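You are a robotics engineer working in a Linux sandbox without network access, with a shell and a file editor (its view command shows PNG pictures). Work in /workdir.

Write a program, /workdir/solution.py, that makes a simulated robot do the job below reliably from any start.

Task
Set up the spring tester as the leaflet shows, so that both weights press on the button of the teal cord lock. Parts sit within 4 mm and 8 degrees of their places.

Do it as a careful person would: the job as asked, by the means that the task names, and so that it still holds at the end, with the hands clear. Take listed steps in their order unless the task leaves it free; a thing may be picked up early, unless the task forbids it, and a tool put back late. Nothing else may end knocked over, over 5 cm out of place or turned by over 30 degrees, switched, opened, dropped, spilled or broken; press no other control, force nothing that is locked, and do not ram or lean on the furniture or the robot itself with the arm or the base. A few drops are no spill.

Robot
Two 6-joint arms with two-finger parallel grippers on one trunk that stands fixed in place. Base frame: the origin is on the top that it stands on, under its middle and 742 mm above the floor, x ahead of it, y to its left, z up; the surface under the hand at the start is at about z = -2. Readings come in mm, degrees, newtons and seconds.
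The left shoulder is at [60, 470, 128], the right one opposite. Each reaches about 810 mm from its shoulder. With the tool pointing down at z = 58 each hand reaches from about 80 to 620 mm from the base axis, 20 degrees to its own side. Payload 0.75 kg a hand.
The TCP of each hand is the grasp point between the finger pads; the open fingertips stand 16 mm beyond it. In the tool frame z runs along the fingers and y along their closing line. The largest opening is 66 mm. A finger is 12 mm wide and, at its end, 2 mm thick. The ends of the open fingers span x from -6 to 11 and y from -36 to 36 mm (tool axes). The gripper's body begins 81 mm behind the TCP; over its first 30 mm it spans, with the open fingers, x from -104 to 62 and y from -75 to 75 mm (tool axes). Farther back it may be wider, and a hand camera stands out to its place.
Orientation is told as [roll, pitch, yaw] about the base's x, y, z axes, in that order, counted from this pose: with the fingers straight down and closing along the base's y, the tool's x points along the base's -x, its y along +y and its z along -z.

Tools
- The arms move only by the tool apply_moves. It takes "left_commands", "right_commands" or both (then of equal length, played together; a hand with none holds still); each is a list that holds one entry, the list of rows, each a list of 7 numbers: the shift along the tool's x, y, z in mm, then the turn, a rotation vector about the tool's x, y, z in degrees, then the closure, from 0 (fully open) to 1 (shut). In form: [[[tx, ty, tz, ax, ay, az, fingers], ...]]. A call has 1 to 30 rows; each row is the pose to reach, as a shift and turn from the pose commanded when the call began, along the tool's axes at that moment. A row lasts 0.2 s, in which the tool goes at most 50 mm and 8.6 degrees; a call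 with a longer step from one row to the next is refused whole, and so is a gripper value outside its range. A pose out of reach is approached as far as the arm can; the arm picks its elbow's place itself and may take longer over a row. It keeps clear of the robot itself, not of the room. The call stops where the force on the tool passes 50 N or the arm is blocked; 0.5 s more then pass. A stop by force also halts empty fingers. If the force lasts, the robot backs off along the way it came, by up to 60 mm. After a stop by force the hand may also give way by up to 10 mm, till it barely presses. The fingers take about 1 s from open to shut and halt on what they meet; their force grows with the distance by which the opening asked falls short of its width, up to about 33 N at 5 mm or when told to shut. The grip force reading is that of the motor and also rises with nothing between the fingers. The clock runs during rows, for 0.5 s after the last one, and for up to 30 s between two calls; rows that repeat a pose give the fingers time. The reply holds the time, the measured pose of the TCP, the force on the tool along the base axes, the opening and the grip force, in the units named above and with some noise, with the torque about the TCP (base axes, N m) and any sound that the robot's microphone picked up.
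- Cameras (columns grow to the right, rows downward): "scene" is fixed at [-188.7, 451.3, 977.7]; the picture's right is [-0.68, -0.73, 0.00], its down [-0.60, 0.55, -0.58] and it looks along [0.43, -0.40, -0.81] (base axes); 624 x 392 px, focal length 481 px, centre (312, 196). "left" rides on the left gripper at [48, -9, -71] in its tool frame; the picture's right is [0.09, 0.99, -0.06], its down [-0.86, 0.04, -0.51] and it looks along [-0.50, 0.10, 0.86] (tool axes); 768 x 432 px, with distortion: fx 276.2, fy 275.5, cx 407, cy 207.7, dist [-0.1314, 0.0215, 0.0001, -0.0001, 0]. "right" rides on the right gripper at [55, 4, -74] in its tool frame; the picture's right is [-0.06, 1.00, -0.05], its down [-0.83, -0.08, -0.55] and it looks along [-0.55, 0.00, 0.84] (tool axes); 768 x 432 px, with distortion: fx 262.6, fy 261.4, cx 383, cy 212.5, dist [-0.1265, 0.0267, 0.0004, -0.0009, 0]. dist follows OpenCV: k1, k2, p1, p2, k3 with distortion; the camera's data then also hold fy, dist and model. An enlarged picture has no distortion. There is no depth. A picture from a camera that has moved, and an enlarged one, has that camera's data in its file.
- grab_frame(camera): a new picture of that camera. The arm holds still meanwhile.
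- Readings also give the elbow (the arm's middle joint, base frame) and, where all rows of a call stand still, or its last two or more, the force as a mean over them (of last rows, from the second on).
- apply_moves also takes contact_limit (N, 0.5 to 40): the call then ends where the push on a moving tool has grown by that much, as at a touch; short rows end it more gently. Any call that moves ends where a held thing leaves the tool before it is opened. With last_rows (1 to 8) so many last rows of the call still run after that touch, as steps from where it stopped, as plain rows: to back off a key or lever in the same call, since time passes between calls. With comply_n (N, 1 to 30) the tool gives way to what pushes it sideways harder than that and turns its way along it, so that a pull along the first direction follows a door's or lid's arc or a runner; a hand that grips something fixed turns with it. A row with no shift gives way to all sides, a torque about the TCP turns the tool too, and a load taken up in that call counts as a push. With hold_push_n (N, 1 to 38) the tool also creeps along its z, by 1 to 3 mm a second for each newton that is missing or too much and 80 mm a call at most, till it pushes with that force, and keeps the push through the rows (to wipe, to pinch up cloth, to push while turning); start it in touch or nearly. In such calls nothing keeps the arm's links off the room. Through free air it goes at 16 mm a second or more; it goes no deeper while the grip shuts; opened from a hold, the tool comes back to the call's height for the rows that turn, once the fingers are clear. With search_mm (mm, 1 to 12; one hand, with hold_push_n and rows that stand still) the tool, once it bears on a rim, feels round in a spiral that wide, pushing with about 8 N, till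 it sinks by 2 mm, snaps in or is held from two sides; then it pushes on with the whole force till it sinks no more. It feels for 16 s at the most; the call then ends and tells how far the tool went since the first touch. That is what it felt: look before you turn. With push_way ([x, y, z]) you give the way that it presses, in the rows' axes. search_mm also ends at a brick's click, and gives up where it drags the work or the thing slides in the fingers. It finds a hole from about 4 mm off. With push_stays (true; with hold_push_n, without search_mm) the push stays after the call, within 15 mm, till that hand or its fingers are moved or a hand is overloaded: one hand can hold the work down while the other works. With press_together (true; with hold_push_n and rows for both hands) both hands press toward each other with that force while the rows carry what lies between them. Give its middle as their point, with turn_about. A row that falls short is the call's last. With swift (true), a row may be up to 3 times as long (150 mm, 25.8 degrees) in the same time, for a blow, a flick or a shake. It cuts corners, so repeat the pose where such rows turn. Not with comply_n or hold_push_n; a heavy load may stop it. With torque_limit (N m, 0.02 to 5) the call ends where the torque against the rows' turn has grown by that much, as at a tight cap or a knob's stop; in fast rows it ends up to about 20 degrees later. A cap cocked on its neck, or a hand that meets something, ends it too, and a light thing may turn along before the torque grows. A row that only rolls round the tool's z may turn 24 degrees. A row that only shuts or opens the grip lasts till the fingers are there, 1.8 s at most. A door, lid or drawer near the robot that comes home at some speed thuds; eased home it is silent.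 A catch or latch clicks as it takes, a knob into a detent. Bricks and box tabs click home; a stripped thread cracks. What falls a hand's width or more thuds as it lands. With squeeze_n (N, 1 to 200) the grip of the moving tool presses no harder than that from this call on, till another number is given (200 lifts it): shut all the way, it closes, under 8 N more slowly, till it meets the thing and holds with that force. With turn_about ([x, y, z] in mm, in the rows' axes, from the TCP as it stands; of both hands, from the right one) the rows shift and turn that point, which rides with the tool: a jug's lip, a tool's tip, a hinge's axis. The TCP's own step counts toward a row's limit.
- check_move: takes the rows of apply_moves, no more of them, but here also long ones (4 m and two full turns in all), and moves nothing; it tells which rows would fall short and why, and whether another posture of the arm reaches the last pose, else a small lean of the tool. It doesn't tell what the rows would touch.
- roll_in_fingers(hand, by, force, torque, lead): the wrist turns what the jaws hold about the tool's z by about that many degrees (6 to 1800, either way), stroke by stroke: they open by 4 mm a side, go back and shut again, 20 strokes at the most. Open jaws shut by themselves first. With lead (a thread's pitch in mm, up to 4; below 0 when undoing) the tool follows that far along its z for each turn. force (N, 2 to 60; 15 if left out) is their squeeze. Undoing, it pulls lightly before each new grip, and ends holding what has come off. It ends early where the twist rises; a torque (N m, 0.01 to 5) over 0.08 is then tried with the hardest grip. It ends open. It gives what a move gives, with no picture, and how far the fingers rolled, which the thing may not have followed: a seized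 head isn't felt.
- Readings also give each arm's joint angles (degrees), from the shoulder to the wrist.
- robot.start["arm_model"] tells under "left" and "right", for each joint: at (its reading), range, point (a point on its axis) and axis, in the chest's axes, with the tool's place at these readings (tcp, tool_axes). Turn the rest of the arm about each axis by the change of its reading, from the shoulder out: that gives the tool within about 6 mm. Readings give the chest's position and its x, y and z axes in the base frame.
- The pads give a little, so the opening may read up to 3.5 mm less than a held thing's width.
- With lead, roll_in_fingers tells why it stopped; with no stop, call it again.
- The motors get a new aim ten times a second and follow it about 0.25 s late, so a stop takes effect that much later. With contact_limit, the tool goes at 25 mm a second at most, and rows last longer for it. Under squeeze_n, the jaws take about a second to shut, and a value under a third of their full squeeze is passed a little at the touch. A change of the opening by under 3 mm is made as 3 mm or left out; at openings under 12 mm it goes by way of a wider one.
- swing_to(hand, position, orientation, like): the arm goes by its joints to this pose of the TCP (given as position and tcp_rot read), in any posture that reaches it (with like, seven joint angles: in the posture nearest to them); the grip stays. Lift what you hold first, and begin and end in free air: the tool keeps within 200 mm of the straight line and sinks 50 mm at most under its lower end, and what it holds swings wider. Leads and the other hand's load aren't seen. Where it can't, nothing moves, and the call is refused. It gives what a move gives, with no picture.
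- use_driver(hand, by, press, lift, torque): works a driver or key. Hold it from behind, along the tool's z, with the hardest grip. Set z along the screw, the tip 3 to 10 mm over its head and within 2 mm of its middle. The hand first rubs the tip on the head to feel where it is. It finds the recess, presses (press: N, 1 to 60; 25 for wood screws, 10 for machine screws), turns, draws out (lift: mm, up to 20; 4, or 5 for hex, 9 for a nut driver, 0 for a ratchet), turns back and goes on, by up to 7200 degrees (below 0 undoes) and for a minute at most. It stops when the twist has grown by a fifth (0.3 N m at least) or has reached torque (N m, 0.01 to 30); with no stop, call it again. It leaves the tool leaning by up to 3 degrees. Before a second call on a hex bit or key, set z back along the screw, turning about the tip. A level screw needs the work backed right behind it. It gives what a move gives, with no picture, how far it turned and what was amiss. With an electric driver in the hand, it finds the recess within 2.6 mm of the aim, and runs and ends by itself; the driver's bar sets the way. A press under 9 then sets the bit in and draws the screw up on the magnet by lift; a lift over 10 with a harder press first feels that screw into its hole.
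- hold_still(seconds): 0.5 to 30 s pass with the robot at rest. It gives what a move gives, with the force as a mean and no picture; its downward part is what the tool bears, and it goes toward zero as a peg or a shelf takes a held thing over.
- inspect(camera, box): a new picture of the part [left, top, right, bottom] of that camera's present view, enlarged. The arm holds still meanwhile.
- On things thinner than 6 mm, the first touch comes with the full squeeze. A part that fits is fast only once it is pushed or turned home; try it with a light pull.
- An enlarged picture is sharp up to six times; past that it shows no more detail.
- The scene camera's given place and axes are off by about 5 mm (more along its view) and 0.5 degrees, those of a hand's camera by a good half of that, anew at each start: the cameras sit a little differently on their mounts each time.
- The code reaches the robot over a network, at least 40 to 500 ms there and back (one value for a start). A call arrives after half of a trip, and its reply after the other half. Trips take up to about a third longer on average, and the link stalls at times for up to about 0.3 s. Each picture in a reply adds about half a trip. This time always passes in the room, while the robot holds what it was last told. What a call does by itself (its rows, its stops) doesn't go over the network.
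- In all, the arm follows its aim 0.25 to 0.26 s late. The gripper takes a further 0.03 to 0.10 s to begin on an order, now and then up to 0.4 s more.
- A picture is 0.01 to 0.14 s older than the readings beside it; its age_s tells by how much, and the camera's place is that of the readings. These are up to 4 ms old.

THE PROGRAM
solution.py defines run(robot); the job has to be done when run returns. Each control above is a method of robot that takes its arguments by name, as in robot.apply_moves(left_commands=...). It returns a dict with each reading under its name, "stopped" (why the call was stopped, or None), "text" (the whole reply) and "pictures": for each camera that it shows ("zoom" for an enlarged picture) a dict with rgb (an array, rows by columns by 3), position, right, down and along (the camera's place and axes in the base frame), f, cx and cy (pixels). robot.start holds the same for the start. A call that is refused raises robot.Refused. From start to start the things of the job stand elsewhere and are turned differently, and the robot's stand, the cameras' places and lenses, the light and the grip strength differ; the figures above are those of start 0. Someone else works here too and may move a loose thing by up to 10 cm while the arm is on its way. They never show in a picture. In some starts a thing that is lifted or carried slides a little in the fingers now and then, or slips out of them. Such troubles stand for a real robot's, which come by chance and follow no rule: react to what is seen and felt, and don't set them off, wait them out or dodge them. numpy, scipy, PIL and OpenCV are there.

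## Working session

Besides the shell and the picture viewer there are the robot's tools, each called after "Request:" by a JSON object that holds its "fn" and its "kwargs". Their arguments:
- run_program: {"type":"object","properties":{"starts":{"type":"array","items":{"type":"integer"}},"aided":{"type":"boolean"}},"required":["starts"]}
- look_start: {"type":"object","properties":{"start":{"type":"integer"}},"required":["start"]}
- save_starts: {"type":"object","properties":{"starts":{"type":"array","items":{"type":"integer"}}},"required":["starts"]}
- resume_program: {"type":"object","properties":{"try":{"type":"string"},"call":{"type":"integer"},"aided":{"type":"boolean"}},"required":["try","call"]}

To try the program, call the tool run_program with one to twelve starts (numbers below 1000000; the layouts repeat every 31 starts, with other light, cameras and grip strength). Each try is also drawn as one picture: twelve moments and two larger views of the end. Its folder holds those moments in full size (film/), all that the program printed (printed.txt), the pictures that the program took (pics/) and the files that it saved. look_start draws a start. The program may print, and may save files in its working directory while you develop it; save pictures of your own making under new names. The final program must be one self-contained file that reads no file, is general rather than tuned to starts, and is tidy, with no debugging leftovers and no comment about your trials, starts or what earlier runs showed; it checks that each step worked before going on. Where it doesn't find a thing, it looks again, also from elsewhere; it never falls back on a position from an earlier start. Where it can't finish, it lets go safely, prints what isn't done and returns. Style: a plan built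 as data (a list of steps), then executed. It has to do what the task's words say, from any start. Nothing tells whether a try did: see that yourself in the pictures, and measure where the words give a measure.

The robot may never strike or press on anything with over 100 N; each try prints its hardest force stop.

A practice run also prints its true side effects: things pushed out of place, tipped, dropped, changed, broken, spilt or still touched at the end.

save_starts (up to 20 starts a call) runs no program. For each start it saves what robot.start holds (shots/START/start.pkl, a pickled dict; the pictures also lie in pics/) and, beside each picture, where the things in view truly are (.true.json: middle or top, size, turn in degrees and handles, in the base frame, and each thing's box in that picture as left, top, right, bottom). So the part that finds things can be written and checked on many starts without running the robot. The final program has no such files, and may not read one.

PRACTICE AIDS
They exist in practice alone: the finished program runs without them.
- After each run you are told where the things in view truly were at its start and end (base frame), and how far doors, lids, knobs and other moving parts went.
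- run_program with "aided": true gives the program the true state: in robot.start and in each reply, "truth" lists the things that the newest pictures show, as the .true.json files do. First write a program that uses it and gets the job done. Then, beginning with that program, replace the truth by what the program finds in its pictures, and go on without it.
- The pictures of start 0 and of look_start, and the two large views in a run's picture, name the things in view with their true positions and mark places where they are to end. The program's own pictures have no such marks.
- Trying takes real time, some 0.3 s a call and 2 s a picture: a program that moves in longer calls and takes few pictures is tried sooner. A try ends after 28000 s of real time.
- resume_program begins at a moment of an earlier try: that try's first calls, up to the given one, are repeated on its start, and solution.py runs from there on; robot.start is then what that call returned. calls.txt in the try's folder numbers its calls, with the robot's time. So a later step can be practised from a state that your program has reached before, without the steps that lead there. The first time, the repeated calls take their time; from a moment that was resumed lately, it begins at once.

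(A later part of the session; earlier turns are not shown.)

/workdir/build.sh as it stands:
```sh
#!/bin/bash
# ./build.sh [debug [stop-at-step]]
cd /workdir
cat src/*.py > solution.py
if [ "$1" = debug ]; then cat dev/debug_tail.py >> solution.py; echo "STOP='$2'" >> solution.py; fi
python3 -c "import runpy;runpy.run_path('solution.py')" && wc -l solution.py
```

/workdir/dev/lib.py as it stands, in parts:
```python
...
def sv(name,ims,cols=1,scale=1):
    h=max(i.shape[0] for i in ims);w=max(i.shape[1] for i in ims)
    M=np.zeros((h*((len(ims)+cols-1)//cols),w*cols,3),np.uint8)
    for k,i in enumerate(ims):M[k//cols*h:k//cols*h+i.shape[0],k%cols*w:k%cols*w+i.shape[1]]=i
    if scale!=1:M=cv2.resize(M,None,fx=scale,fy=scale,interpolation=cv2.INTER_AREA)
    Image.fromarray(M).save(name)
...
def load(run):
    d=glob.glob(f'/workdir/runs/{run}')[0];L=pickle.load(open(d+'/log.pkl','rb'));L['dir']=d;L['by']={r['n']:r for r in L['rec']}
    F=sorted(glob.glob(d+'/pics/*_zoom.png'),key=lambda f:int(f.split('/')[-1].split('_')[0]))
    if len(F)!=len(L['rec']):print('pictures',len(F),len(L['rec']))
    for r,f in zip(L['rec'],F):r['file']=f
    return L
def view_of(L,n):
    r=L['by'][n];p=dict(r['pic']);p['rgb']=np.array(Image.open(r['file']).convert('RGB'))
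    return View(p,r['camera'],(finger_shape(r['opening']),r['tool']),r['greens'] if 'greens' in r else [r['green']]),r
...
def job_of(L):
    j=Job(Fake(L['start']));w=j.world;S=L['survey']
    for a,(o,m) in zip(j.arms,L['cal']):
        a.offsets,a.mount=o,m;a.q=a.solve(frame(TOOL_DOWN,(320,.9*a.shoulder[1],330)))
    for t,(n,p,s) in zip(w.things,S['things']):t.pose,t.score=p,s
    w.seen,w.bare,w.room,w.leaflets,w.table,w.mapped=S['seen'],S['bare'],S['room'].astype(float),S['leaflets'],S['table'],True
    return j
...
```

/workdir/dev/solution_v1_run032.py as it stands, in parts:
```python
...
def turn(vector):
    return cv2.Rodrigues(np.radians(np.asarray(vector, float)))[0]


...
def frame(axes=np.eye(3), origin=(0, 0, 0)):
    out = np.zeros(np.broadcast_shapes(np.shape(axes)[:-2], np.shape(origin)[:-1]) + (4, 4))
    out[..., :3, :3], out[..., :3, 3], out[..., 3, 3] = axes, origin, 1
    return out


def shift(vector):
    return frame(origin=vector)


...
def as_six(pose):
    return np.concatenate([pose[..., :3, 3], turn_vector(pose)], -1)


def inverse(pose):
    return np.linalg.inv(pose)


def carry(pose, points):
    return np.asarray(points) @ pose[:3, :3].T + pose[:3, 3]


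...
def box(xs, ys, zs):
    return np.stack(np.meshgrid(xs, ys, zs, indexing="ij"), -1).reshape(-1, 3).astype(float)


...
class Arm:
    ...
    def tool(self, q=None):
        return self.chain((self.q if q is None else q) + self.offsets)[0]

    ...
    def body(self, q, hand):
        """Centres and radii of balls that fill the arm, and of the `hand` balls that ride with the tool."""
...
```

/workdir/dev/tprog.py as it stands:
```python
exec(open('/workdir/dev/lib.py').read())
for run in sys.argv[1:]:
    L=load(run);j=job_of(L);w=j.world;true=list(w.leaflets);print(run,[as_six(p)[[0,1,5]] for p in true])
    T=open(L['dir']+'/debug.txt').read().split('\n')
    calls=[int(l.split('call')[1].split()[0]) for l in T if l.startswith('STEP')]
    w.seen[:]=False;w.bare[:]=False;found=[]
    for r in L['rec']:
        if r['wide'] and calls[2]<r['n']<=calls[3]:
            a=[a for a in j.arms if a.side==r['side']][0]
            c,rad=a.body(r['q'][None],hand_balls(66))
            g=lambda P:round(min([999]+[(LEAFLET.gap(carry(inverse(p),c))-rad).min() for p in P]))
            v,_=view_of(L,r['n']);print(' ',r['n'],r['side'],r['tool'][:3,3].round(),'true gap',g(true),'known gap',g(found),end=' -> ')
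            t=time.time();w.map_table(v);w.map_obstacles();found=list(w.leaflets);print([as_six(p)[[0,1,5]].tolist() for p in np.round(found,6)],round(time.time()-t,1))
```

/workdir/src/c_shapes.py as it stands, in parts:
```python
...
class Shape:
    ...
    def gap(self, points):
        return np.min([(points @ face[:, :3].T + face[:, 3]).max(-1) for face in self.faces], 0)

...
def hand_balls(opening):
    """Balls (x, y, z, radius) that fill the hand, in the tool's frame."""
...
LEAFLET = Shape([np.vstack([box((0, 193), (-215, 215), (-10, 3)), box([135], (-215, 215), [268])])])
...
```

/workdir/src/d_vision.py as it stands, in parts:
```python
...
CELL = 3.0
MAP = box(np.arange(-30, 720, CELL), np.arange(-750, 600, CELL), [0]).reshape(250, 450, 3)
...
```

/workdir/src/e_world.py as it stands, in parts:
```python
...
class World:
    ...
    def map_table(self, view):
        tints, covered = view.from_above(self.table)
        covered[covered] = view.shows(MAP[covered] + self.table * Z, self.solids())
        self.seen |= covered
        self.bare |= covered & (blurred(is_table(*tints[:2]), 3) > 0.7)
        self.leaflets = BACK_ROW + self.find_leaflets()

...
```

Request:
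{"fn": "run_program", "kwargs": {"starts": [2122,1050,3001,1053,1008,3017,1109,1113,3016,1011,1089,1009]}}

```text
start 2122: the program ran to its end; ended at 1104 s after 533 calls; force stops 0; side effects: none; picture: runs/057_start2122/film.png
truly, at the start (base frame, mm): tester base middle [142.0, 212.0, -1.0], turned 163.0 degrees; brass nest middle [58.0, 273.0, -2.0], turned 68.0 degrees; cord lock middle [154.0, 67.0, -5.0], turned 168.0 degrees; tester post middle [288.0, 412.0, 32.0], turned 129.0 degrees; tester post middle [337.0, 408.0, 32.0], turned 7.0 degrees; guide bridge middle [223.0, -118.0, -3.0], turned 154.0 degrees; push rod middle [281.0, 131.0, 36.0], turned 142.0 degrees; ring weight middle [312.0, 258.0, -1.0], turned 161.0 degrees; ring weight middle [281.0, 4.0, -1.0], turned 163.0 degrees; leaflet middle [375.0, -515.0, 123.0], turned -73.0 degrees; tester rack middle [309.0, 368.0, 1.0], turned -94.0 degrees; large lock barrel middle [136.0, -278.0, 16.0], turned -92.0 degrees; barrel rack middle [119.0, -312.0, -1.0], turned -117.0 degrees
truly, at the end (base frame, mm): tester base middle [142.0, 212.0, -1.0], turned 163.0 degrees; brass nest middle [143.0, 212.0, 10.0], turned 84.0 degrees; cord lock middle [143.0, 212.0, 18.0], turned -1.0 degrees; tester post middle [102.0, 224.0, 28.0], turned -33.0 degrees; tester post middle [183.0, 200.0, 28.0], turned -36.0 degrees; guide bridge middle [142.0, 211.0, 55.0], turned -17.0 degrees; push rod middle [142.0, 211.0, 76.0], turned 156.0 degrees; ring weight middle [142.0, 210.0, 99.0], turned 130.0 degrees; ring weight middle [142.0, 210.0, 81.0], turned 177.0 degrees; leaflet middle [375.0, -515.0, 123.0], turned -73.0 degrees; tester rack middle [309.0, 368.0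, 1.0], turned -94.0 degrees; large lock barrel middle [136.0, -278.0, 16.0], turned -92.0 degrees; barrel rack middle [119.0, -312.0, -1.0], turned -117.0 degrees; teal lock button middle [143.0, 212.0, 28.0], slid to 1.3 (shut 0.0, open 4.0)
truly, parts that move: teal lock button slides from 0 (shut) to 4 (open) mm: -0 at the start, -0 to 1.3 on the way, 1.3 at the end
The spring tester is set up.

start 1050: the program ran to its end; ended at 1218 s after 523 calls; force stops 0; side effects: none; picture: runs/057_start1050/film.png
truly, at the start (base frame, mm): tester base middle [328.0, 33.0, 6.0], turned -39.0 degrees; brass nest middle [283.0, 192.0, 5.0], turned -54.0 degrees; cord lock middle [331.0, 144.0, 2.0], turned 169.0 degrees; tester post middle [170.0, 351.0, 39.0], turned -57.0 degrees; tester post middle [219.0, 343.0, 39.0], turned -90.0 degrees; guide bridge middle [230.0, -206.0, 4.0], turned 68.0 degrees; push rod middle [386.0, 203.0, 42.0], turned 74.0 degrees; ring weight middle [25.0, -102.0, 6.0], turned -69.0 degrees; ring weight middle [357.0, -108.0, 6.0], turned 106.0 degrees; teal lock button middle [343.0, 142.0, 2.0], slid to -0.0 (shut 0.0, open 4.0); leaflet middle [569.0, 95.0, 129.0], turned -96.0 degrees; tester rack middle [189.0, 306.0, 8.0], turned -98.0 degrees; large lock barrel middle [184.0, -315.0, 22.0], turned -42.0 degrees; large lock barrel middle [199.0, -350.0, 22.0], turned -102.0 degrees; barrel rack middle [199.0, -350.0, 6.0], turned -67.0 degrees; large lock barrel middle [213.0, -385.0, 22.0], turned -57.0 degrees
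truly, at the end (base frame, mm): tester base middle [328.0, 33.0, 6.0], turned -39.0 degrees; brass nest middle [328.0, 33.0, 17.0], turned -49.0 degrees; cord lock middle [328.0, 33.0, 24.0], turned -85.0 degrees; tester post middle [361.0, 7.0, 35.0], turned -25.0 degrees; tester post middle [295.0, 59.0, 35.0], turned -107.0 degrees; guide bridge middle [329.0, 33.0, 62.0], turned 141.0 degrees; push rod middle [329.0, 34.0, 83.0], turned 47.0 degrees; ring weight middle [330.0, 34.0, 106.0], turned -95.0 degrees; ring weight middle [330.0, 34.0, 88.0], turned -23.0 degrees; leaflet middle [434.0, -558.0, 129.0], turned -85.0 degrees; large lock barrel middle [213.0, -385.0, 22.0], turned -57.0 degrees; large lock barrel middle [199.0, -350.0, 22.0], turned -102.0 degrees; barrel rack middle [199.0, -350.0, 6.0], turned -67.0 degrees; large lock barrel middle [184.0, -315.0, 22.0], turned -42.0 degrees; tester rack middle [188.0, 306.0, 8.0], turned -98.0 degrees
truly, parts that move: teal lock button slides from 0 (shut) to 4 (open) mm: -0 at the start, -0 to 1.2 on the way, 1.2 at the end
The spring tester is set up.

start 3001: the program ran to its end; ended at 988 s after 506 calls; force stops 0; side effects: none; picture: runs/057_start3001/film.png
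truly, at the start (base frame, mm): tester base middle [204.0, -1.0, 7.0], turned -35.0 degrees; brass nest middle [66.0, -151.0, 6.0], turned -121.0 degrees; cord lock middle [359.0, -44.0, 3.0], turned -43.0 degrees; tester post middle [177.0, 286.0, 40.0], turned 0.0 degrees; tester post middle [224.0, 303.0, 40.0], turned 117.0 degrees; guide bridge middle [323.0, -226.0, 5.0], turned -119.0 degrees; push rod middle [177.0, 139.0, 43.0], turned -26.0 degrees; ring weight middle [44.0, -201.0, 7.0], turned 98.0 degrees; ring weight middle [296.0, 127.0, 7.0], turned -98.0 degrees; teal lock button middle [351.0, -37.0, 3.0], slid to -0.0 (shut 0.0, open 4.0); leaflet middle [543.0, 114.0, 130.0], turned -96.0 degrees; tester rack middle [215.0, 255.0, 9.0], turned -70.0 degrees; large lock barrel middle [286.0, -365.0, 23.0], turned -59.0 degrees
truly, at the end (base frame, mm): tester base middle [204.0, -1.0, 7.0], turned -35.0 degrees; brass nest middle [204.0, 0.0, 18.0], turned -94.0 degrees; cord lock middle [204.0, 0.0, 25.0], turned -19.0 degrees; tester post middle [238.0, -25.0, 36.0], turned 77.0 degrees; tester post middle [169.0, 23.0, 36.0], turned 93.0 degrees; guide bridge middle [204.0, -1.0, 63.0], turned -35.0 degrees; push rod middle [204.0, -2.0, 84.0], turned -29.0 degrees; ring weight middle [205.0, -3.0, 107.0], turned 71.0 degrees; ring weight middle [204.0, -2.0, 89.0], turned -117.0 degrees; large lock barrel middle [294.0, -441.0, 23.0], turned -74.0 degrees; large lock barrel middle [290.0, -403.0, 23.0], turned -119.0 degrees; large lock barrel middle [286.0, -365.0, 23.0], turned -59.0 degrees; barrel rack middle [290.0, -403.0, 7.0], turned -84.0 degrees; leaflet middle [550.0, -551.0, 130.0], turned -59.0 degrees; tester rack middle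 [214.0, 256.0, 9.0], turned -70.0 degrees; leaflet middle [543.0, 114.0, 130.0], turned -96.0 degrees
truly, parts that move: teal lock button slides from 0 (shut) to 4 (open) mm: -0 at the start, -0 to 1.2 on the way, 1.2 at the end
The spring tester is set up.

start 1053: the program ran to its end; ended at 992 s after 500 calls; force stops 0; side effects: none; picture: runs/057_start1053/film.png
truly, at the start (base frame, mm): tester base middle [197.0, 9.0, 0.0], turned -138.0 degrees; brass nest middle [216.0, -206.0, -1.0], turned 16.0 degrees; cord lock middle [335.0, 314.0, -4.0], turned -110.0 degrees; tester post middle [329.0, 213.0, 33.0], turned -134.0 degrees; tester post middle [378.0, 208.0, 33.0], turned 168.0 degrees; guide bridge middle [182.0, -295.0, -2.0], turned -105.0 degrees; push rod middle [228.0, 349.0, 36.0], turned 88.0 degrees; ring weight middle [367.0, -130.0, 0.0], turned -98.0 degrees; ring weight middle [347.0, -220.0, 0.0], turned 127.0 degrees; tester rack middle [349.0, 168.0, 2.0], turned -96.0 degrees; leaflet middle [547.0, 23.0, 123.0], turned -86.0 degrees; teal lock button middle [339.0, 325.0, -4.0], slid to -0.0 (shut 0.0, open 4.0)
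truly, at the end (base frame, mm): tester base middle [197.0, 9.0, 0.0], turned -138.0 degrees; brass nest middle [197.0, 9.0, 11.0], turned 27.0 degrees; cord lock middle [197.0, 9.0, 18.0], turned 72.0 degrees; tester post middle [166.0, -19.0, 29.0], turned -177.0 degrees; tester post middle [228.0, 37.0, 29.0], turned 141.0 degrees; guide bridge middle [197.0, 9.0, 56.0], turned -138.0 degrees; push rod middle [198.0, 8.0, 77.0], turned 72.0 degrees; ring weight middle [198.0, 7.0, 82.0], turned -71.0 degrees; ring weight middle [199.0, 7.0, 100.0], turned 154.0 degrees; large lock barrel middle [331.0, -402.0, 16.0], turned -35.0 degrees; large lock barrel middle [350.0, -435.0, 16.0], turned -95.0 degrees; large lock barrel middle [369.0, -468.0, 16.0], turned -50.0 degrees; barrel rack middle [350.0, -435.0, 0.0], turned -60.0 degrees; tester rack middle [349.0, 168.0, 2.0], turned -95.0 degrees; leaflet middle [597.0, -621.0, 123.0], turned -84.0 degrees
truly, parts that move: teal lock button slides from 0 (shut) to 4 (open) mm: -0 at the start, -0 to 1.3 on the way, 1.3 at the end
The spring tester is set up.

start 1008: the program ran to its end; ended at 1127 s after 521 calls; force stops 0; side effects: none; picture: runs/057_start1008/film.png
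truly, at the start (base frame, mm): tester base middle [183.0, 64.0, 2.0], turned -108.0 degrees; brass nest middle [288.0, 95.0, 1.0], turned 124.0 degrees; cord lock middle [215.0, -42.0, -1.0], turned -118.0 degrees; tester post middle [45.0, 274.0, 35.0], turned 90.0 degrees; tester post middle [91.0, 295.0, 35.0], turned -20.0 degrees; guide bridge middle [288.0, -121.0, 0.0], turned -66.0 degrees; push rod middle [297.0, 331.0, 39.0], turned 161.0 degrees; ring weight middle [320.0, 59.0, 2.0], turned -152.0 degrees; ring weight middle [174.0, -286.0, 2.0], turned -59.0 degrees; teal lock button middle [220.0, -32.0, -1.0], slid to -0.0 (shut 0.0, open 4.0); leaflet middle [496.0, 13.0, 126.0], turned -83.0 degrees; tester rack middle [86.0, 246.0, 4.0], turned -65.0 degrees; large lock barrel middle [286.0, -406.0, 19.0], turned -35.0 degrees; large lock barrel middle [305.0, -439.0, 19.0], turned -95.0 degrees
truly, at the end (base frame, mm): tester base middle [183.0, 64.0, 2.0], turned -108.0 degrees; brass nest middle [183.0, 64.0, 13.0], turned 106.0 degrees; cord lock middle [183.0, 64.0, 21.0], turned 40.0 degrees; tester post middle [197.0, 105.0, 31.0], turned 109.0 degrees; tester post middle [170.0, 25.0, 31.0], turned 12.0 degrees; guide bridge middle [184.0, 65.0, 58.0], turned -108.0 degrees; push rod middle [184.0, 65.0, 80.0], turned 112.0 degrees; ring weight middle [184.0, 66.0, 84.0], turned -168.0 degrees; ring weight middle [183.0, 65.0, 102.0], turned 102.0 degrees; large lock barrel middle [305.0, -439.0, 19.0], turned -95.0 degrees; large lock barrel middle [286.0, -406.0, 19.0], turned -35.0 degrees; large lock barrel middle [325.0, -472.0, 19.0], turned -50.0 degrees; barrel rack middle [305.0, -439.0, 2.0], turned -60.0 degrees; leaflet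 middle [552.0, -504.0, 126.0], turned -88.0 degrees; tester rack middle [85.0, 246.0, 4.0], turned -65.0 degrees
truly, parts that move: teal lock button slides from 0 (shut) to 4 (open) mm: -0 at the start, -0 to 1.2 on the way, 1.2 at the end
The spring tester is set up.

start 3017: the program ran to its end; ended at 1170 s after 604 calls; force stops 0; side effects: none; picture: runs/057_start3017/film.png
truly, at the start (base frame, mm): tester base middle [310.0, 131.0, 6.0], turned -113.0 degrees; brass nest middle [129.0, 80.0, 5.0], turned -144.0 degrees; cord lock middle [411.0, 33.0, 2.0], turned 45.0 degrees; tester post middle [175.0, 297.0, 39.0], turned 25.0 degrees; tester post middle [210.0, 334.0, 39.0], turned 78.0 degrees; guide bridge middle [309.0, -41.0, 4.0], turned 76.0 degrees; push rod middle [233.0, -72.0, 42.0], turned -47.0 degrees; ring weight middle [403.0, -110.0, 6.0], turned -79.0 degrees; ring weight middle [47.0, -108.0, 6.0], turned 32.0 degrees; teal lock button middle [403.0, 25.0, 2.0], slid to -0.0 (shut 0.0, open 4.0); tester rack middle [223.0, 286.0, 8.0], turned -43.0 degrees; leaflet middle [589.0, 133.0, 129.0], turned -93.0 degrees; large lock barrel middle [175.0, -377.0, 22.0], turned -9.0 degrees; large lock barrel middle [206.0, -398.0, 22.0], turned -69.0 degrees; barrel rack middle [206.0, -398.0, 6.0], turned -34.0 degrees
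truly, at the end (base frame, mm): tester base middle [310.0, 131.0, 6.0], turned -113.0 degrees; brass nest middle [309.0, 131.0, 17.0], turned -123.0 degrees; cord lock middle [309.0, 131.0, 24.0], turned -7.0 degrees; tester post middle [293.0, 92.0, 35.0], turned 136.0 degrees; tester post middle [326.0, 170.0, 35.0], turned 69.0 degrees; guide bridge middle [310.0, 131.0, 62.0], turned 67.0 degrees; push rod middle [310.0, 132.0, 83.0], turned -24.0 degrees; ring weight middle [312.0, 132.0, 106.0], turned -28.0 degrees; ring weight middle [310.0, 132.0, 88.0], turned 75.0 degrees; large lock barrel middle [238.0, -419.0, 22.0], turned -24.0 degrees; large lock barrel middle [206.0, -398.0, 22.0], turned -69.0 degrees; large lock barrel middle [175.0, -377.0, 22.0], turned -9.0 degrees; barrel rack middle [206.0, -398.0, 6.0], turned -34.0 degrees; leaflet middle [509.0, -557.0, 129.0], turned -42.0 degrees; tester rack middle [223.0, 286.0, 8.0], turned -43.0 degrees; teal lock button middle [309.0, 131.0, 34.0], slid to 1.2 (shut 0.0, open 4.0)
truly, parts that move: teal lock button slides from 0 (shut) to 4 (open) mm: -0 at the start, -0 to 1.2 on the way, 1.2 at the end
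find the parts: the right arm fell short of its goal
The spring tester is set up.

start 1109: the program ran to its end; ended at 1140 s after 514 calls; force stops 0; side effects: none; picture: runs/057_start1109/film.png
truly, at the start (base frame, mm): tester base middle [208.0, 85.0, 8.0], turned -17.0 degrees; brass nest middle [132.0, -58.0, 7.0], turned 60.0 degrees; cord lock middle [359.0, 190.0, 4.0], turned -79.0 degrees; tester post middle [186.0, 271.0, 41.0], turned 80.0 degrees; tester post middle [234.0, 285.0, 41.0], turned -50.0 degrees; guide bridge middle [337.0, -192.0, 6.0], turned 88.0 degrees; push rod middle [328.0, -3.0, 45.0], turned 89.0 degrees; ring weight middle [335.0, -66.0, 8.0], turned -11.0 degrees; ring weight middle [210.0, -40.0, 8.0], turned -68.0 degrees; teal lock button middle [357.0, 202.0, 4.0], slid to -0.0 (shut 0.0, open 4.0); tester rack middle [222.0, 238.0, 10.0], turned -73.0 degrees; leaflet middle [568.0, 135.0, 132.0], turned -92.0 degrees
truly, at the end (base frame, mm): tester base middle [208.0, 85.0, 8.0], turned -17.0 degrees; brass nest middle [208.0, 85.0, 19.0], turned 72.0 degrees; cord lock middle [208.0, 85.0, 27.0], turned 87.0 degrees; tester post middle [248.0, 72.0, 37.0], turned 76.0 degrees; tester post middle [168.0, 97.0, 37.0], turned -84.0 degrees; guide bridge middle [208.0, 84.0, 64.0], turned 163.0 degrees; push rod middle [209.0, 84.0, 86.0], turned 77.0 degrees; ring weight middle [208.0, 84.0, 108.0], turned 17.0 degrees; ring weight middle [209.0, 85.0, 90.0], turned -71.0 degrees; large lock barrel middle [304.0, -455.0, 25.0], turned -65.0 degrees; large lock barrel middle [271.0, -436.0, 25.0], turned -5.0 degrees; large lock barrel middle [337.0, -474.0, 25.0], turned -20.0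 degrees; barrel rack middle [304.0, -455.0, 8.0], turned -30.0 degrees; tester rack middle [222.0, 238.0, 10.0], turned -73.0 degrees; leaflet middle [635.0, -579.0, 132.0], turned -82.0 degrees
truly, parts that move: teal lock button slides from 0 (shut) to 4 (open) mm: -0 at the start, -0 to 1.2 on the way, 1.2 at the end
The spring tester is set up.

start 1113: the program ran to its end; ended at 1193 s after 535 calls; force stops 0; side effects: none; picture: runs/057_start1113/film.png
truly, at the start (base frame, mm): tester base middle [310.0, 67.0, 2.0], turned -102.0 degrees; brass nest middle [235.0, -28.0, 1.0], turned -9.0 degrees; cord lock middle [190.0, -30.0, -2.0], turned -106.0 degrees; tester post middle [236.0, 310.0, 35.0], turned -47.0 degrees; tester post middle [269.0, 273.0, 35.0], turned -37.0 degrees; guide bridge middle [304.0, -242.0, 0.0], turned 75.0 degrees; push rod middle [134.0, 97.0, 38.0], turned 92.0 degrees; ring weight middle [225.0, -175.0, 2.0], turned -44.0 degrees; ring weight middle [296.0, -56.0, 2.0], turned -55.0 degrees; teal lock button middle [193.0, -19.0, -2.0], slid to -0.0 (shut 0.0, open 4.0); tester rack middle [221.0, 264.0, 4.0], turned -139.0 degrees; leaflet middle [570.0, -28.0, 125.0], turned -81.0 degrees
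truly, at the end (base frame, mm): tester base middle [310.0, 67.0, 2.0], turned -102.0 degrees; brass nest middle [310.0, 67.0, 13.0], turned 11.0 degrees; cord lock middle [310.0, 67.0, 20.0], turned 32.0 degrees; tester post middle [301.0, 26.0, 31.0], turned -70.0 degrees; tester post middle [319.0, 108.0, 31.0], turned -46.0 degrees; guide bridge middle [310.0, 67.0, 58.0], turned 77.0 degrees; push rod middle [310.0, 66.0, 79.0], turned 107.0 degrees; ring weight middle [310.0, 65.0, 102.0], turned -28.0 degrees; ring weight middle [311.0, 66.0, 84.0], turned -18.0 degrees; large lock barrel middle [235.0, -475.0, 18.0], turned -83.0 degrees; large lock barrel middle [260.0, -503.0, 18.0], turned -38.0 degrees; large lock barrel middle [209.0, -447.0, 18.0], turned -23.0 degrees; barrel rack middle [235.0, -475.0, 2.0], turned -48.0 degrees; tester rack middle [221.0, 264.0, 4.0], turned -139.0 degrees; leaflet middle [513.0, -644.0, 125.0], turned -108.0 degrees
truly, parts that move: teal lock button slides from 0 (shut) to 4 (open) mm: -0 at the start, -0 to 1.2 on the way, 1.2 at the end
second weight onto the rod: the right arm stopped: stopped in row 9 (right hand): the held thing left the tool; the commanded pose is now the measured one
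The spring tester is set up.

start 3016: the program ran to its end; ended at 1013 s after 502 calls; force stops 0; side effects: none; picture: runs/057_start3016/film.png
truly, at the start (base frame, mm): tester base middle [254.0, -48.0, 6.0], turned -156.0 degrees; brass nest middle [125.0, -118.0, 5.0], turned 117.0 degrees; cord lock middle [375.0, -88.0, 2.0], turned 43.0 degrees; tester post middle [174.0, 247.0, 39.0], turned 41.0 degrees; tester post middle [224.0, 246.0, 39.0], turned 47.0 degrees; guide bridge middle [402.0, -150.0, 4.0], turned -6.0 degrees; push rod middle [412.0, 27.0, 42.0], turned 161.0 degrees; ring weight middle [316.0, -242.0, 6.0], turned 9.0 degrees; ring weight middle [378.0, -322.0, 6.0], turned 82.0 degrees; leaflet middle [568.0, 66.0, 129.0], turned -90.0 degrees; teal lock button middle [367.0, -95.0, 2.0], slid to -0.0 (shut 0.0, open 4.0); tester rack middle [198.0, 205.0, 8.0], turned -92.0 degrees; large lock barrel middle [283.0, -478.0, 22.0], turned -83.0 degrees; large lock barrel middle [272.0, -515.0, 22.0], turned -143.0 degrees; barrel rack middle [272.0, -515.0, 6.0], turned -108.0 degrees; large lock barrel middle [260.0, -551.0, 22.0], turned -98.0 degrees
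truly, at the end (base frame, mm): tester base middle [254.0, -48.0, 6.0], turned -156.0 degrees; brass nest middle [254.0, -48.0, 17.0], turned 72.0 degrees; cord lock middle [254.0, -48.0, 24.0], turned -169.0 degrees; tester post middle [216.0, -65.0, 35.0], turned 125.0 degrees; tester post middle [293.0, -31.0, 35.0], turned 37.0 degrees; guide bridge middle [254.0, -48.0, 62.0], turned 24.0 degrees; push rod middle [253.0, -48.0, 83.0], turned 140.0 degrees; ring weight middle [253.0, -47.0, 88.0], turned 33.0 degrees; ring weight middle [253.0, -47.0, 106.0], turned 122.0 degrees; large lock barrel middle [283.0, -478.0, 22.0], turned -83.0 degrees; large lock barrel middle [272.0, -515.0, 22.0], turned -143.0 degrees; large lock barrel middle [260.0, -551.0, 22.0], turned -98.0 degrees; barrel rack middle [272.0, -515.0, 6.0], turned -108.0 degrees; tester rack middle [197.0, 206.0, 8.0], turned -91.0 degrees
truly, parts that move: teal lock button slides from 0 (shut) to 4 (open) mm: -0 at the start, -0 to 1.2 on the way, 1.2 at the end
The spring tester is set up.

start 1011: the program ran to its end; ended at 1083 s after 531 calls; force stops 0; side effects: none; picture: runs/057_start1011/film.png
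truly, at the start (base frame, mm): tester base middle [281.0, -10.0, 0.0], turned -117.0 degrees; brass nest middle [263.0, -108.0, -1.0], turned 171.0 degrees; cord lock middle [377.0, 76.0, -3.0], turned 130.0 degrees; tester post middle [245.0, 251.0, 33.0], turned 78.0 degrees; tester post middle [284.0, 283.0, 33.0], turned 103.0 degrees; guide bridge middle [388.0, -148.0, -2.0], turned 159.0 degrees; push rod middle [165.0, -16.0, 37.0], turned -37.0 degrees; ring weight middle [310.0, -263.0, 0.0], turned 17.0 degrees; ring weight middle [401.0, -35.0, 0.0], turned -98.0 degrees; tester rack middle [291.0, 235.0, 2.0], turned -51.0 degrees; teal lock button middle [385.0, 67.0, -3.0], slid to -0.0 (shut 0.0, open 4.0); leaflet middle [586.0, -62.0, 124.0], turned -82.0 degrees; large lock barrel middle [335.0, -444.0, 17.0], turned -90.0 degrees; large lock barrel middle [319.0, -478.0, 17.0], turned -150.0 degrees; barrel rack middle [319.0, -478.0, 0.0], turned -115.0 degrees; large lock barrel middle [303.0, -513.0, 17.0], turned -105.0 degrees
truly, at the end (base frame, mm): tester base middle [281.0, -10.0, 0.0], turned -117.0 degrees; brass nest middle [281.0, -10.0, 11.0], turned 172.0 degrees; cord lock middle [281.0, -10.0, 19.0], turned 136.0 degrees; tester post middle [262.0, -48.0, 29.0], turned 57.0 degrees; tester post middle [300.0, 27.0, 29.0], turned 82.0 degrees; guide bridge middle [281.0, -11.0, 56.0], turned -117.0 degrees; push rod middle [280.0, -11.0, 78.0], turned -50.0 degrees; ring weight middle [279.0, -13.0, 100.0], turned 35.0 degrees; ring weight middle [280.0, -12.0, 82.0], turned -84.0 degrees; large lock barrel middle [335.0, -444.0, 17.0], turned -90.0 degrees; large lock barrel middle [319.0, -478.0, 17.0], turned -150.0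 degrees; large lock barrel middle [303.0, -513.0, 17.0], turned -105.0 degrees; barrel rack middle [319.0, -478.0, 0.0], turned -115.0 degrees; tester rack middle [291.0, 235.0, 2.0], turned -51.0 degrees; leaflet middle [585.0, -589.0, 124.0], turned -65.0 degrees
truly, parts that move: teal lock button slides from 0 (shut) to 4 (open) mm: -0 at the start, -0 to 1.3 on the way, 1.3 at the end
The spring tester is set up.

start 1089: the program ran to its end; ended at 1201 s after 540 calls; force stops 0; side effects: none; picture: runs/057_start1089/film.png
truly, at the start (base frame, mm): tester base middle [157.0, -58.0, 0.0], turned -82.0 degrees; brass nest middle [171.0, -275.0, -1.0], turned 152.0 degrees; cord lock middle [251.0, 223.0, -3.0], turned -136.0 degrees; tester post middle [314.0, 191.0, 33.0], turned -18.0 degrees; tester post middle [360.0, 171.0, 33.0], turned 91.0 degrees; guide bridge middle [357.0, -231.0, -2.0], turned -113.0 degrees; push rod middle [394.0, 78.0, 37.0], turned -98.0 degrees; ring weight middle [289.0, -99.0, 0.0], turned -150.0 degrees; ring weight middle [363.0, -111.0, 0.0], turned 168.0 degrees; tester rack middle [320.0, 143.0, 2.0], turned -114.0 degrees; teal lock button middle [260.0, 231.0, -3.0], slid to -0.0 (shut 0.0, open 4.0); leaflet middle [587.0, -131.0, 124.0], turned -90.0 degrees; large lock barrel middle [249.0, -498.0, 17.0], turned -71.0 degrees
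truly, at the end (base frame, mm): tester base middle [157.0, -58.0, 0.0], turned -82.0 degrees; brass nest middle [157.0, -57.0, 11.0], turned 175.0 degrees; cord lock middle [157.0, -57.0, 19.0], turned -158.0 degrees; tester post middle [163.0, -99.0, 29.0], turned -47.0 degrees; tester post middle [151.0, -16.0, 29.0], turned 62.0 degrees; guide bridge middle [156.0, -58.0, 56.0], turned -82.0 degrees; push rod middle [156.0, -58.0, 78.0], turned -137.0 degrees; ring weight middle [155.0, -58.0, 100.0], turned -130.0 degrees; ring weight middle [156.0, -58.0, 82.0], turned -170.0 degrees; large lock barrel middle [249.0, -498.0, 17.0], turned -71.0 degrees; large lock barrel middle [246.0, -536.0, 17.0], turned -131.0 degrees; barrel rack middle [246.0, -536.0, 0.0], turned -96.0 degrees; large lock barrel middle [242.0, -574.0, 17.0], turned -86.0 degrees; leaflet middle [522.0, -634.0, 124.0], turned -70.0 degrees; tester rack middle [320.0, 142.0, 2.0], turned -114.0 degrees
truly, parts that move: teal lock button slides from 0 (shut) to 4 (open) mm: -0 at the start, -0 to 1.3 on the way, 1.3 at the end
The spring tester is set up.

start 1009: the program ran to its end; ended at 911 s after 499 calls; force stops 0; side effects: none; picture: runs/057_start1009/film.png
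truly, at the start (base frame, mm): tester base middle [198.0, -39.0, 3.0], turned 130.0 degrees; brass nest middle [303.0, 31.0, 2.0], turned -12.0 degrees; cord lock middle [415.0, 22.0, -1.0], turned -110.0 degrees; tester post middle [251.0, 181.0, 36.0], turned -6.0 degrees; tester post middle [300.0, 170.0, 36.0], turned -61.0 degrees; guide bridge middle [236.0, -430.0, 1.0], turned 10.0 degrees; push rod middle [229.0, 251.0, 40.0], turned -96.0 degrees; ring weight middle [298.0, -265.0, 3.0], turned -107.0 degrees; ring weight middle [251.0, -196.0, 3.0], turned 62.0 degrees; tester rack middle [267.0, 134.0, 5.0], turned -102.0 degrees; teal lock button middle [419.0, 32.0, -1.0], slid to -0.0 (shut 0.0, open 4.0); leaflet middle [558.0, -166.0, 127.0], turned -97.0 degrees
truly, at the end (base frame, mm): tester base middle [198.0, -39.0, 3.0], turned 130.0 degrees; brass nest middle [198.0, -38.0, 14.0], turned -35.0 degrees; cord lock middle [198.0, -38.0, 22.0], turned 100.0 degrees; tester post middle [171.0, -7.0, 32.0], turned -30.0 degrees; tester post middle [225.0, -71.0, 32.0], turned -83.0 degrees; guide bridge middle [199.0, -39.0, 59.0], turned 131.0 degrees; push rod middle [199.0, -40.0, 80.0], turned -125.0 degrees; ring weight middle [199.0, -40.0, 85.0], turned -79.0 degrees; ring weight middle [200.0, -40.0, 103.0], turned 86.0 degrees; large lock barrel middle [191.0, -520.0, 20.0], turned -108.0 degrees; large lock barrel middle [165.0, -548.0, 20.0], turned -168.0 degrees; barrel rack middle [165.0, -548.0, 3.0], turned -133.0 degrees; leaflet middle [394.0, -727.0, 127.0], turned -79.0 degrees; leaflet middle [558.0, -166.0, 127.0], turned -97.0 degrees; tester rack middle [267.0, 135.0, 5.0], turned -102.0 degrees
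truly, parts that move: teal lock button slides from 0 (shut) to 4 (open) mm: -0 at the start, -0 to 1.3 on the way, 1.3 at the end
The spring tester is set up.
```

```bash
cd /workdir && ./build.sh; for f in runs/056_*/debug.txt; do echo "$f $(grep -c TROUBLE $f) | $(grep SEEK $f | tr -d '\n') | $(grep -E 'STEP (find|nest)' $f | sed -E 's/.*call ([0-9]+).*/\1/' | tr '\n' ' ')"; done
```

```text
1497 solution.py
runs/056_*/debug.txt  |  | grep: runs/056_*/debug.txt: No such file or directory
grep: runs/056_*/debug.txt: No such file or directory
grep: runs/056_*/debug.txt: No such file or directory
```

```bash
cd /workdir; for f in runs/057_*/debug.txt; do echo "$f $(grep -c TROUBLE $f) | $(grep SEEK $f | tr -d '\n') | $(grep -E 'STEP (find|nest)' $f | sed -E 's/.*call ([0-9]+).*/\1/' | tr '\n' ' ')"; done; f=runs/057_start3017/debug.txt; sed -n '/STEP find/,/STEP nest/p' $f | grep -v examine | cut -c1-170; python3 dev/tprog.py 057_start3017 2>&1 | sed -E 's/([0-9]+)\.[0-9]{3,}/\1/g'
```

```text
runs/057_start1008/debug.txt 0 |  | 82 165 
runs/057_start1009/debug.txt 0 |  | 80 141 
runs/057_start1011/debug.txt 0 |   SEEK weight | 82 137 
runs/057_start1050/debug.txt 0 |  | 86 154 
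runs/057_start1053/debug.txt 0 |  | 85 155 
runs/057_start1089/debug.txt 0 |   SEEK nest | 82 140 
runs/057_start1109/debug.txt 0 |  | 80 140 
runs/057_start1113/debug.txt 1 |   SEEK weight | 90 148 
runs/057_start2122/debug.txt 0 |  | 85 182 
runs/057_start3001/debug.txt 0 |   SEEK nest | 81 136 
runs/057_start3016/debug.txt 0 |   SEEK nest | 84 151 
runs/057_start3017/debug.txt 1 |  | 114 198 
STEP find the parts call 114 t 243.1 cpu 36
  go 115 left [180.  49. 285.] [-73. -57.  39.  -7. 109. -74.] off [-0.1 -0.6 -0.5]
  go 140 left [330. 149. 285.] [-50. -59.  42.  -5. 111. -51.] off [-1.9 -1.  -1.5]
  go 145 left [381. 249. 269.] [-41. -77.  70.   9.  87. -38.] off [ 0.7 -2.1 -0.9]
  go 149 left [251. -47. 266.] [ -68.  -57.   48.  -10.   70. -155.] off [ 0.6  1.1 -0.7]
  go 156 left [320. 423. 330.] [-13. -93.  75.   3. 106. -11.] off [ 0.1  0.6 -0.1]
  go 157 right [ 322. -345.  276.] [ 31. -88.  81. -11. 106. -62.] off [ 1.2 -0.1  0.1]
  go 160 right [ 470. -253.  276.] [  30.  -62.   48.   -8.   99. -152.] off [-0.8  0.5 -0.4]
   sync 164 right [0.49 0.82 0.06] 0.8999999999999773
  TROUBLE 164 the right arm fell short of its goal
  go 165 right [ 320. -153.  276.] [  55.  -72.   62.  -11.   98. -128.] off [ 0.1  0.1 -1.1]
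  go 168 right [170. -53. 276.] [  80.  -65.   52.  -13.  105. -104.] off [-0.1 -1.3 -1. ]
  go 172 right [ 384. -147.  261.] [ 48. -63.  52. -10.  98.  46.] off [-1.1  0.6 -3. ]
  go 175 right [105. -47. 276.] [ 79. -64.  49.   7. 109.  80.] off [ 1.4 -0.9  4. ]
  go 178 right [ 320. -423.  330.] [ 10. -94.  75.  -3. 112.   9.] off [-0.8  0.3  0.6]
  go 179 left [249. 245. 285.] [-57. -85.  76.   9. 105.  37.] off [ 0.2  0.1 -0. ]
  go 182 left [319. 202. 269.] [-54. -77.  69.  13.  94. -81.] off [0.6 0.1 0.4]
  go 185 left [168.  -4. 269.] [-83. -54.  37.  11.  98. -49.] off [ 1.  -0.1 -0.6]
  go 188 left [381. 249. 269.] [-41. -78.  70.   9.  87. -38.] off [-1.3 -0.7  0.1]
  go 191 left [320. 423. 330.] [-13. -94.  75.   3. 106. -11.] off [-1.3  1.1  0.2]
  go 193 right [ 470. -253.  276.] [  30.  -62.   48.   -8.   99. -152.] off [ 0.9 -0.1 -0.5]
  go 196 right [ 245. -253.  276.] [  55.  -97.   88.  -11.   96. -127.] off [-0.5 -0.6  2.1]
  LEAFLETS [array([501., 150.,  -4.,   0.,   0.,  -2.]), array([ 372., -741.,   -4.,    0.,    0.,    2.])]
STEP nest into the base's pocket call 198 t 442.3 cpu 108
057_start3017 [array([501., 150.,  -2.]), array([ 372., -741.,    2.])]
  117 left [180.  48. 284.] true gap 320 known gap 999 -> [[498.0, 141.0, -1]] 3.9
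  142 left [328. 148. 284.] true gap 190 known gap 188 -> [[498.0, 138.0, -1], [300.0, -507.0, -40]] 5.5
  148 left [381. 247. 267.] true gap 189 known gap 187 -> [[498.0, 144.0, -1], [300.0, -507.0, -40]] 5.1
  151 left [252. -46. 265.] true gap 294 known gap 291 -> [[498.0, 147.0, -1], [300.0, -507.0, -40]] 4.8
  159 right [ 324. -345.  276.] true gap 160 known gap 166 -> [[498.0, 147.0, -1], [291.0, -510.0, -40]] 4.7
  162 right [ 469. -252.  276.] true gap 138 known gap 118 -> [[498.0, 147.0, -1], [291.0, -510.0, -40]] 4.7
  167 right [ 320. -153.  275.] true gap 260 known gap 257 -> [[498.0, 147.0, -1], [381.0, -672.0, 24]] 3.9
  170 right [170. -54. 275.] true gap 357 known gap 245 -> [[498.0, 147.0, -1], [381.0, -672.0, 24]] 4.0
  174 right [ 383. -147.  258.] true gap 170 known gap 168 -> [[498.0, 147.0, -1]] 4.3
  177 right [107. -48. 280.] true gap 356 known gap 378 -> [[498.0, 150.0, -1]] 4.0
  181 left [249. 245. 285.] true gap 317 known gap 315 -> [[498.0, 150.0, -1]] 3.9
  184 left [319. 202. 270.] true gap 254 known gap 251 -> [[498.0, 150.0, -1]] 4.1
  187 left [169.  -4. 269.] true gap 378 known gap 375 -> [[501.0, 150.0, -1]] 4.6
  190 left [379. 248. 269.] true gap 192 known gap 192 -> [[501.0, 150.0, -1]] 4.3
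  195 right [ 471. -253.  275.] true gap 139 known gap 139 -> [[501.0, 150.0, -1]] 4.7
  198 right [ 244. -253.  278.] true gap 227 known gap 325 -> [[501.0, 150.0, -1], [372.0, -741.0, 1]] 4.5
```

```bash
cd /workdir && cat > /tmp/m.py <<'E'
exec(open('/workdir/dev/lib.py').read())
L=load('057_start3017');j=job_of(L);a=j.arms[1]
true=frame(turn(45*Z),(505,-569,-4))@shift(-96.5*X);print('true leaflet',as_six(true),'top',carry(true,[[135,215,268],[135,-215,268]]))
for m in L['mot']:
    if 155<m['n']<167 and m['side']=='right':
        P=np.array(m['path']);c,r=a.body(P,hand_balls(66));g=(LEAFLET.gap(carry(inverse(true),c))-r).min(1)
        print(m['n'],a.tool(m['q0'])[:3,3],'aim',a.tool(P[-1])[:3,3],'got',a.tool(m['q1'])[:3,3],'gap',g.min().round(),m['f'])
w=j.world
im=np.zeros((*w.seen.shape,3),'u1');im[w.seen]=(200,60,60);im[w.bare]=(60,170,60)
def poly(P,c):
    q=(carry(P,box((0,193),(-210,210),[0])[[0,1,3,2]])[:,:2]-MAP[0,0,:2])/CELL;cv2.polylines(im,[q[:,::-1].astype('i4')],True,c,1)
poly(true,(255,255,255));poly(frame(turn(-40*Z),(291,-510,0)),(255,255,0))
for p in w.leaflets:poly(p,(0,255,255))
sv('v/a.png',[cv2.resize(im[::-1,::-1],(768,432),interpolation=0)]+[np.array(Image.open(L['by'][n]['file']).convert('RGB')) for n in(159,162,195)],2,.85)
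E
python3 /tmp/m.py
```

```text
true leaflet [ 436.76 -637.24   -4.      0.      0.     45.  ] top [[ 380.2  -389.75  264.  ]
 [ 684.25 -693.8   264.  ]]
157 [ 317.1  -423.61  331.34] aim [ 322.32 -344.88  276.05] got [ 323.56 -344.98  276.19] gap 13.0 [3.4, 1.7, 0.8]
160 [ 323.56 -344.98  276.19] aim [ 469.88 -252.68  276.05] got [ 469.04 -252.18  275.61] gap 22.0 [-1.5, -1.6, -2.4]
163 [ 469.04 -252.18  275.61] aim [ 402.3  -397.73  260.94] got [ 402.47 -385.58  292.46] gap -6.0 [9.3, 7.5, 34.4]
165 [ 402.95 -384.76  292.52] aim [ 319.88 -152.68  276.05] got [ 320.01 -152.61  274.96] gap 3.0 [1.8, 2.7, 1.8]
```

View /workdir/v/a.png

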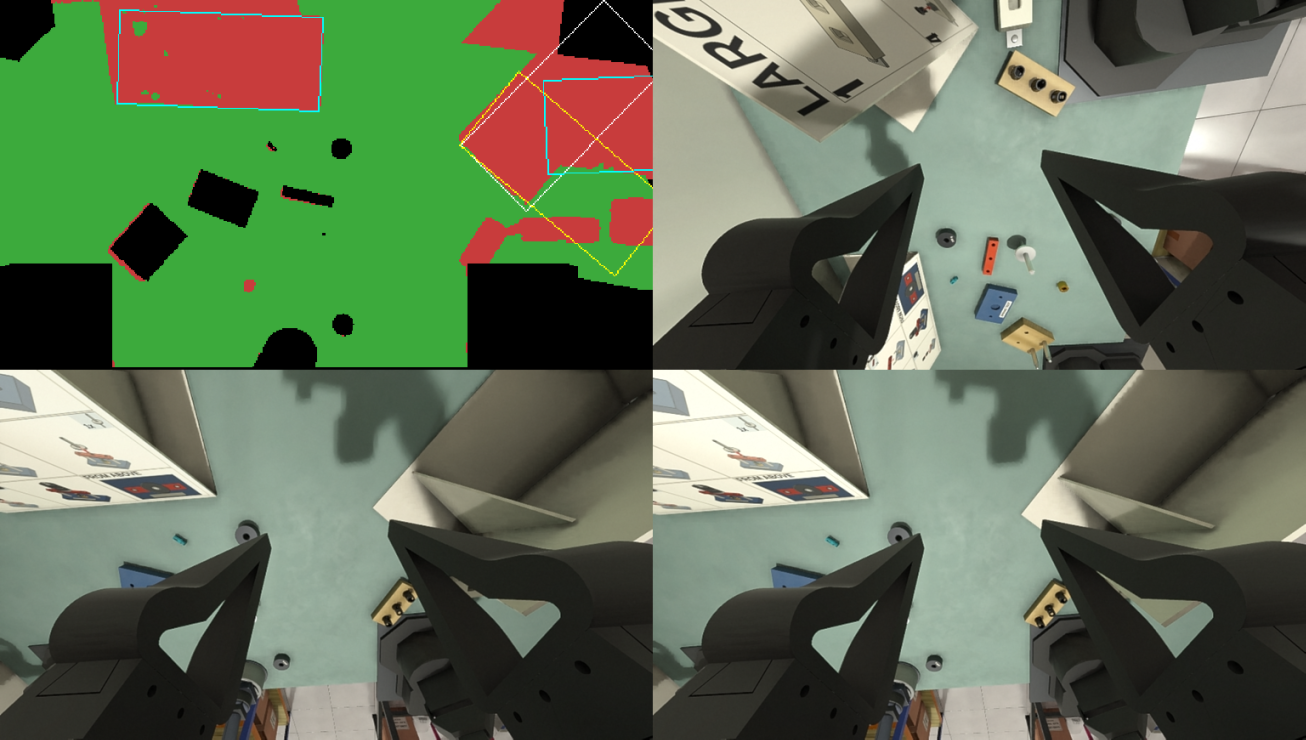

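```bash
cd /workdir && cat > dev/leafmaps.py <<'E'
exec(open('/workdir/dev/lib.py').read())
from multiprocessing import Pool
TRUE=defaultdict(dict)
for f in glob.glob('/workdir/shots/*/pics/*.true.json'):
    T=json.load(open(f));T=T if isinstance(T,list) else T['things']
    for x in T:
        if x['name']=='leaflet':TRUE[int(f.split('/')[3])%31][x['centre'][1]<-300]=frame(turn((x['yaw']+90)*Z),np.array(x['centre'])-132*Z)@shift(-96.5*X)
for k,(x,y,yaw) in {2:(520,-528,-101),3:(408,-554,-118),4:(522,-634,-70),5:(615,-529,-86),6:(533,-575,-86),10:(505,-569,-45),11:(473,-726,-113),12:(563,-546,-122),13:(531,-606,-109),15:(525,-680,-93),16:(552,-504,-88),17:(394,-727,-79),19:(585,-589,-65),20:(540,-610,-86),22:(562,-628,-96),23:(629,-551,-52),24:(635,-579,-82),25:(550,-551,-59),27:(434,-558,-85),28:(513,-644,-108),29:(603,-546,-77)}.items():
    TRUE[k].setdefault(True,frame(turn((yaw+90)*Z),(x,y,-5))@shift(-96.5*X))
def one(run):
    L=load(run);j=job_of(L);w=j.world
    calls=[int(l.split('call')[1].split()[0]) for l in open(L['dir']+'/debug.txt') if l.startswith('STEP')]+[9999]
    w.seen=w.seen&False;w.bare=w.bare&False;w.find_leaflets=lambda:[];out=[]
    for r in L['rec']:
        if r['wide'] and calls[2]<r['n']<=calls[3]:
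            w.map_table(view_of(L,r['n'])[0]);out.append((r['side'],r['tool'][:3,3],np.packbits(w.seen),np.packbits(w.bare)))
    return run,w.table,out
R=[f.split('/')[-2] for f in sorted(glob.glob('/workdir/runs/0[45]*/log.pkl')) if 'LEAFLETS' in open(f[:-7]+'debug.txt').read()]+['031_start134','031_start138','030_start107','030_start127','035_start26']
with Pool(2) as p:M=p.map(one,R)
pickle.dump((dict(TRUE),M),open('/workdir/dev/leafmaps.pkl','wb'));print(len(M))
for k in sorted(TRUE):print(k,[(as_six(P)[[0,1,5]].round().tolist(),carry(P,[135,215 if s else -215,268]).round()[:2].tolist()) for s,P in sorted(TRUE[k].items())])
E
OMP_NUM_THREADS=1 OPENBLAS_NUM_THREADS=1 timeout 560 python3 dev/leafmaps.py
```

```text
multiprocessing.pool.RemoteTraceback: 
"""
Traceback (most recent call last):
  File "/workdir/dev/leafmaps.py", line 11, in one
    L=load(run);j=job_of(L);w=j.world
                  ~~~~~~^^^
  File "<string>", line 46, in job_of
  File "/workdir/src/f_job.py", line 26, in __init__
    self.arms = [Arm(robot, "left"), Arm(robot, "right")]
                 ~~~^^^^^^^^^^^^^^^
  File "/workdir/src/b_arm.py", line 26, in __init__
    self.lens = robot.start["pictures"][side]
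                ~~~~~~~~~~~~~~~~~~~~~~~^^^^^^
KeyError: 'left'
"""

The above exception was the direct cause of the following exception:

Traceback (most recent call last):
  File "/workdir/dev/leafmaps.py", line 19, in <module>
    with Pool(2) as p:M=p.map(one,R)
                        ~~~~~^^^^^^^
KeyError: 'left'
```

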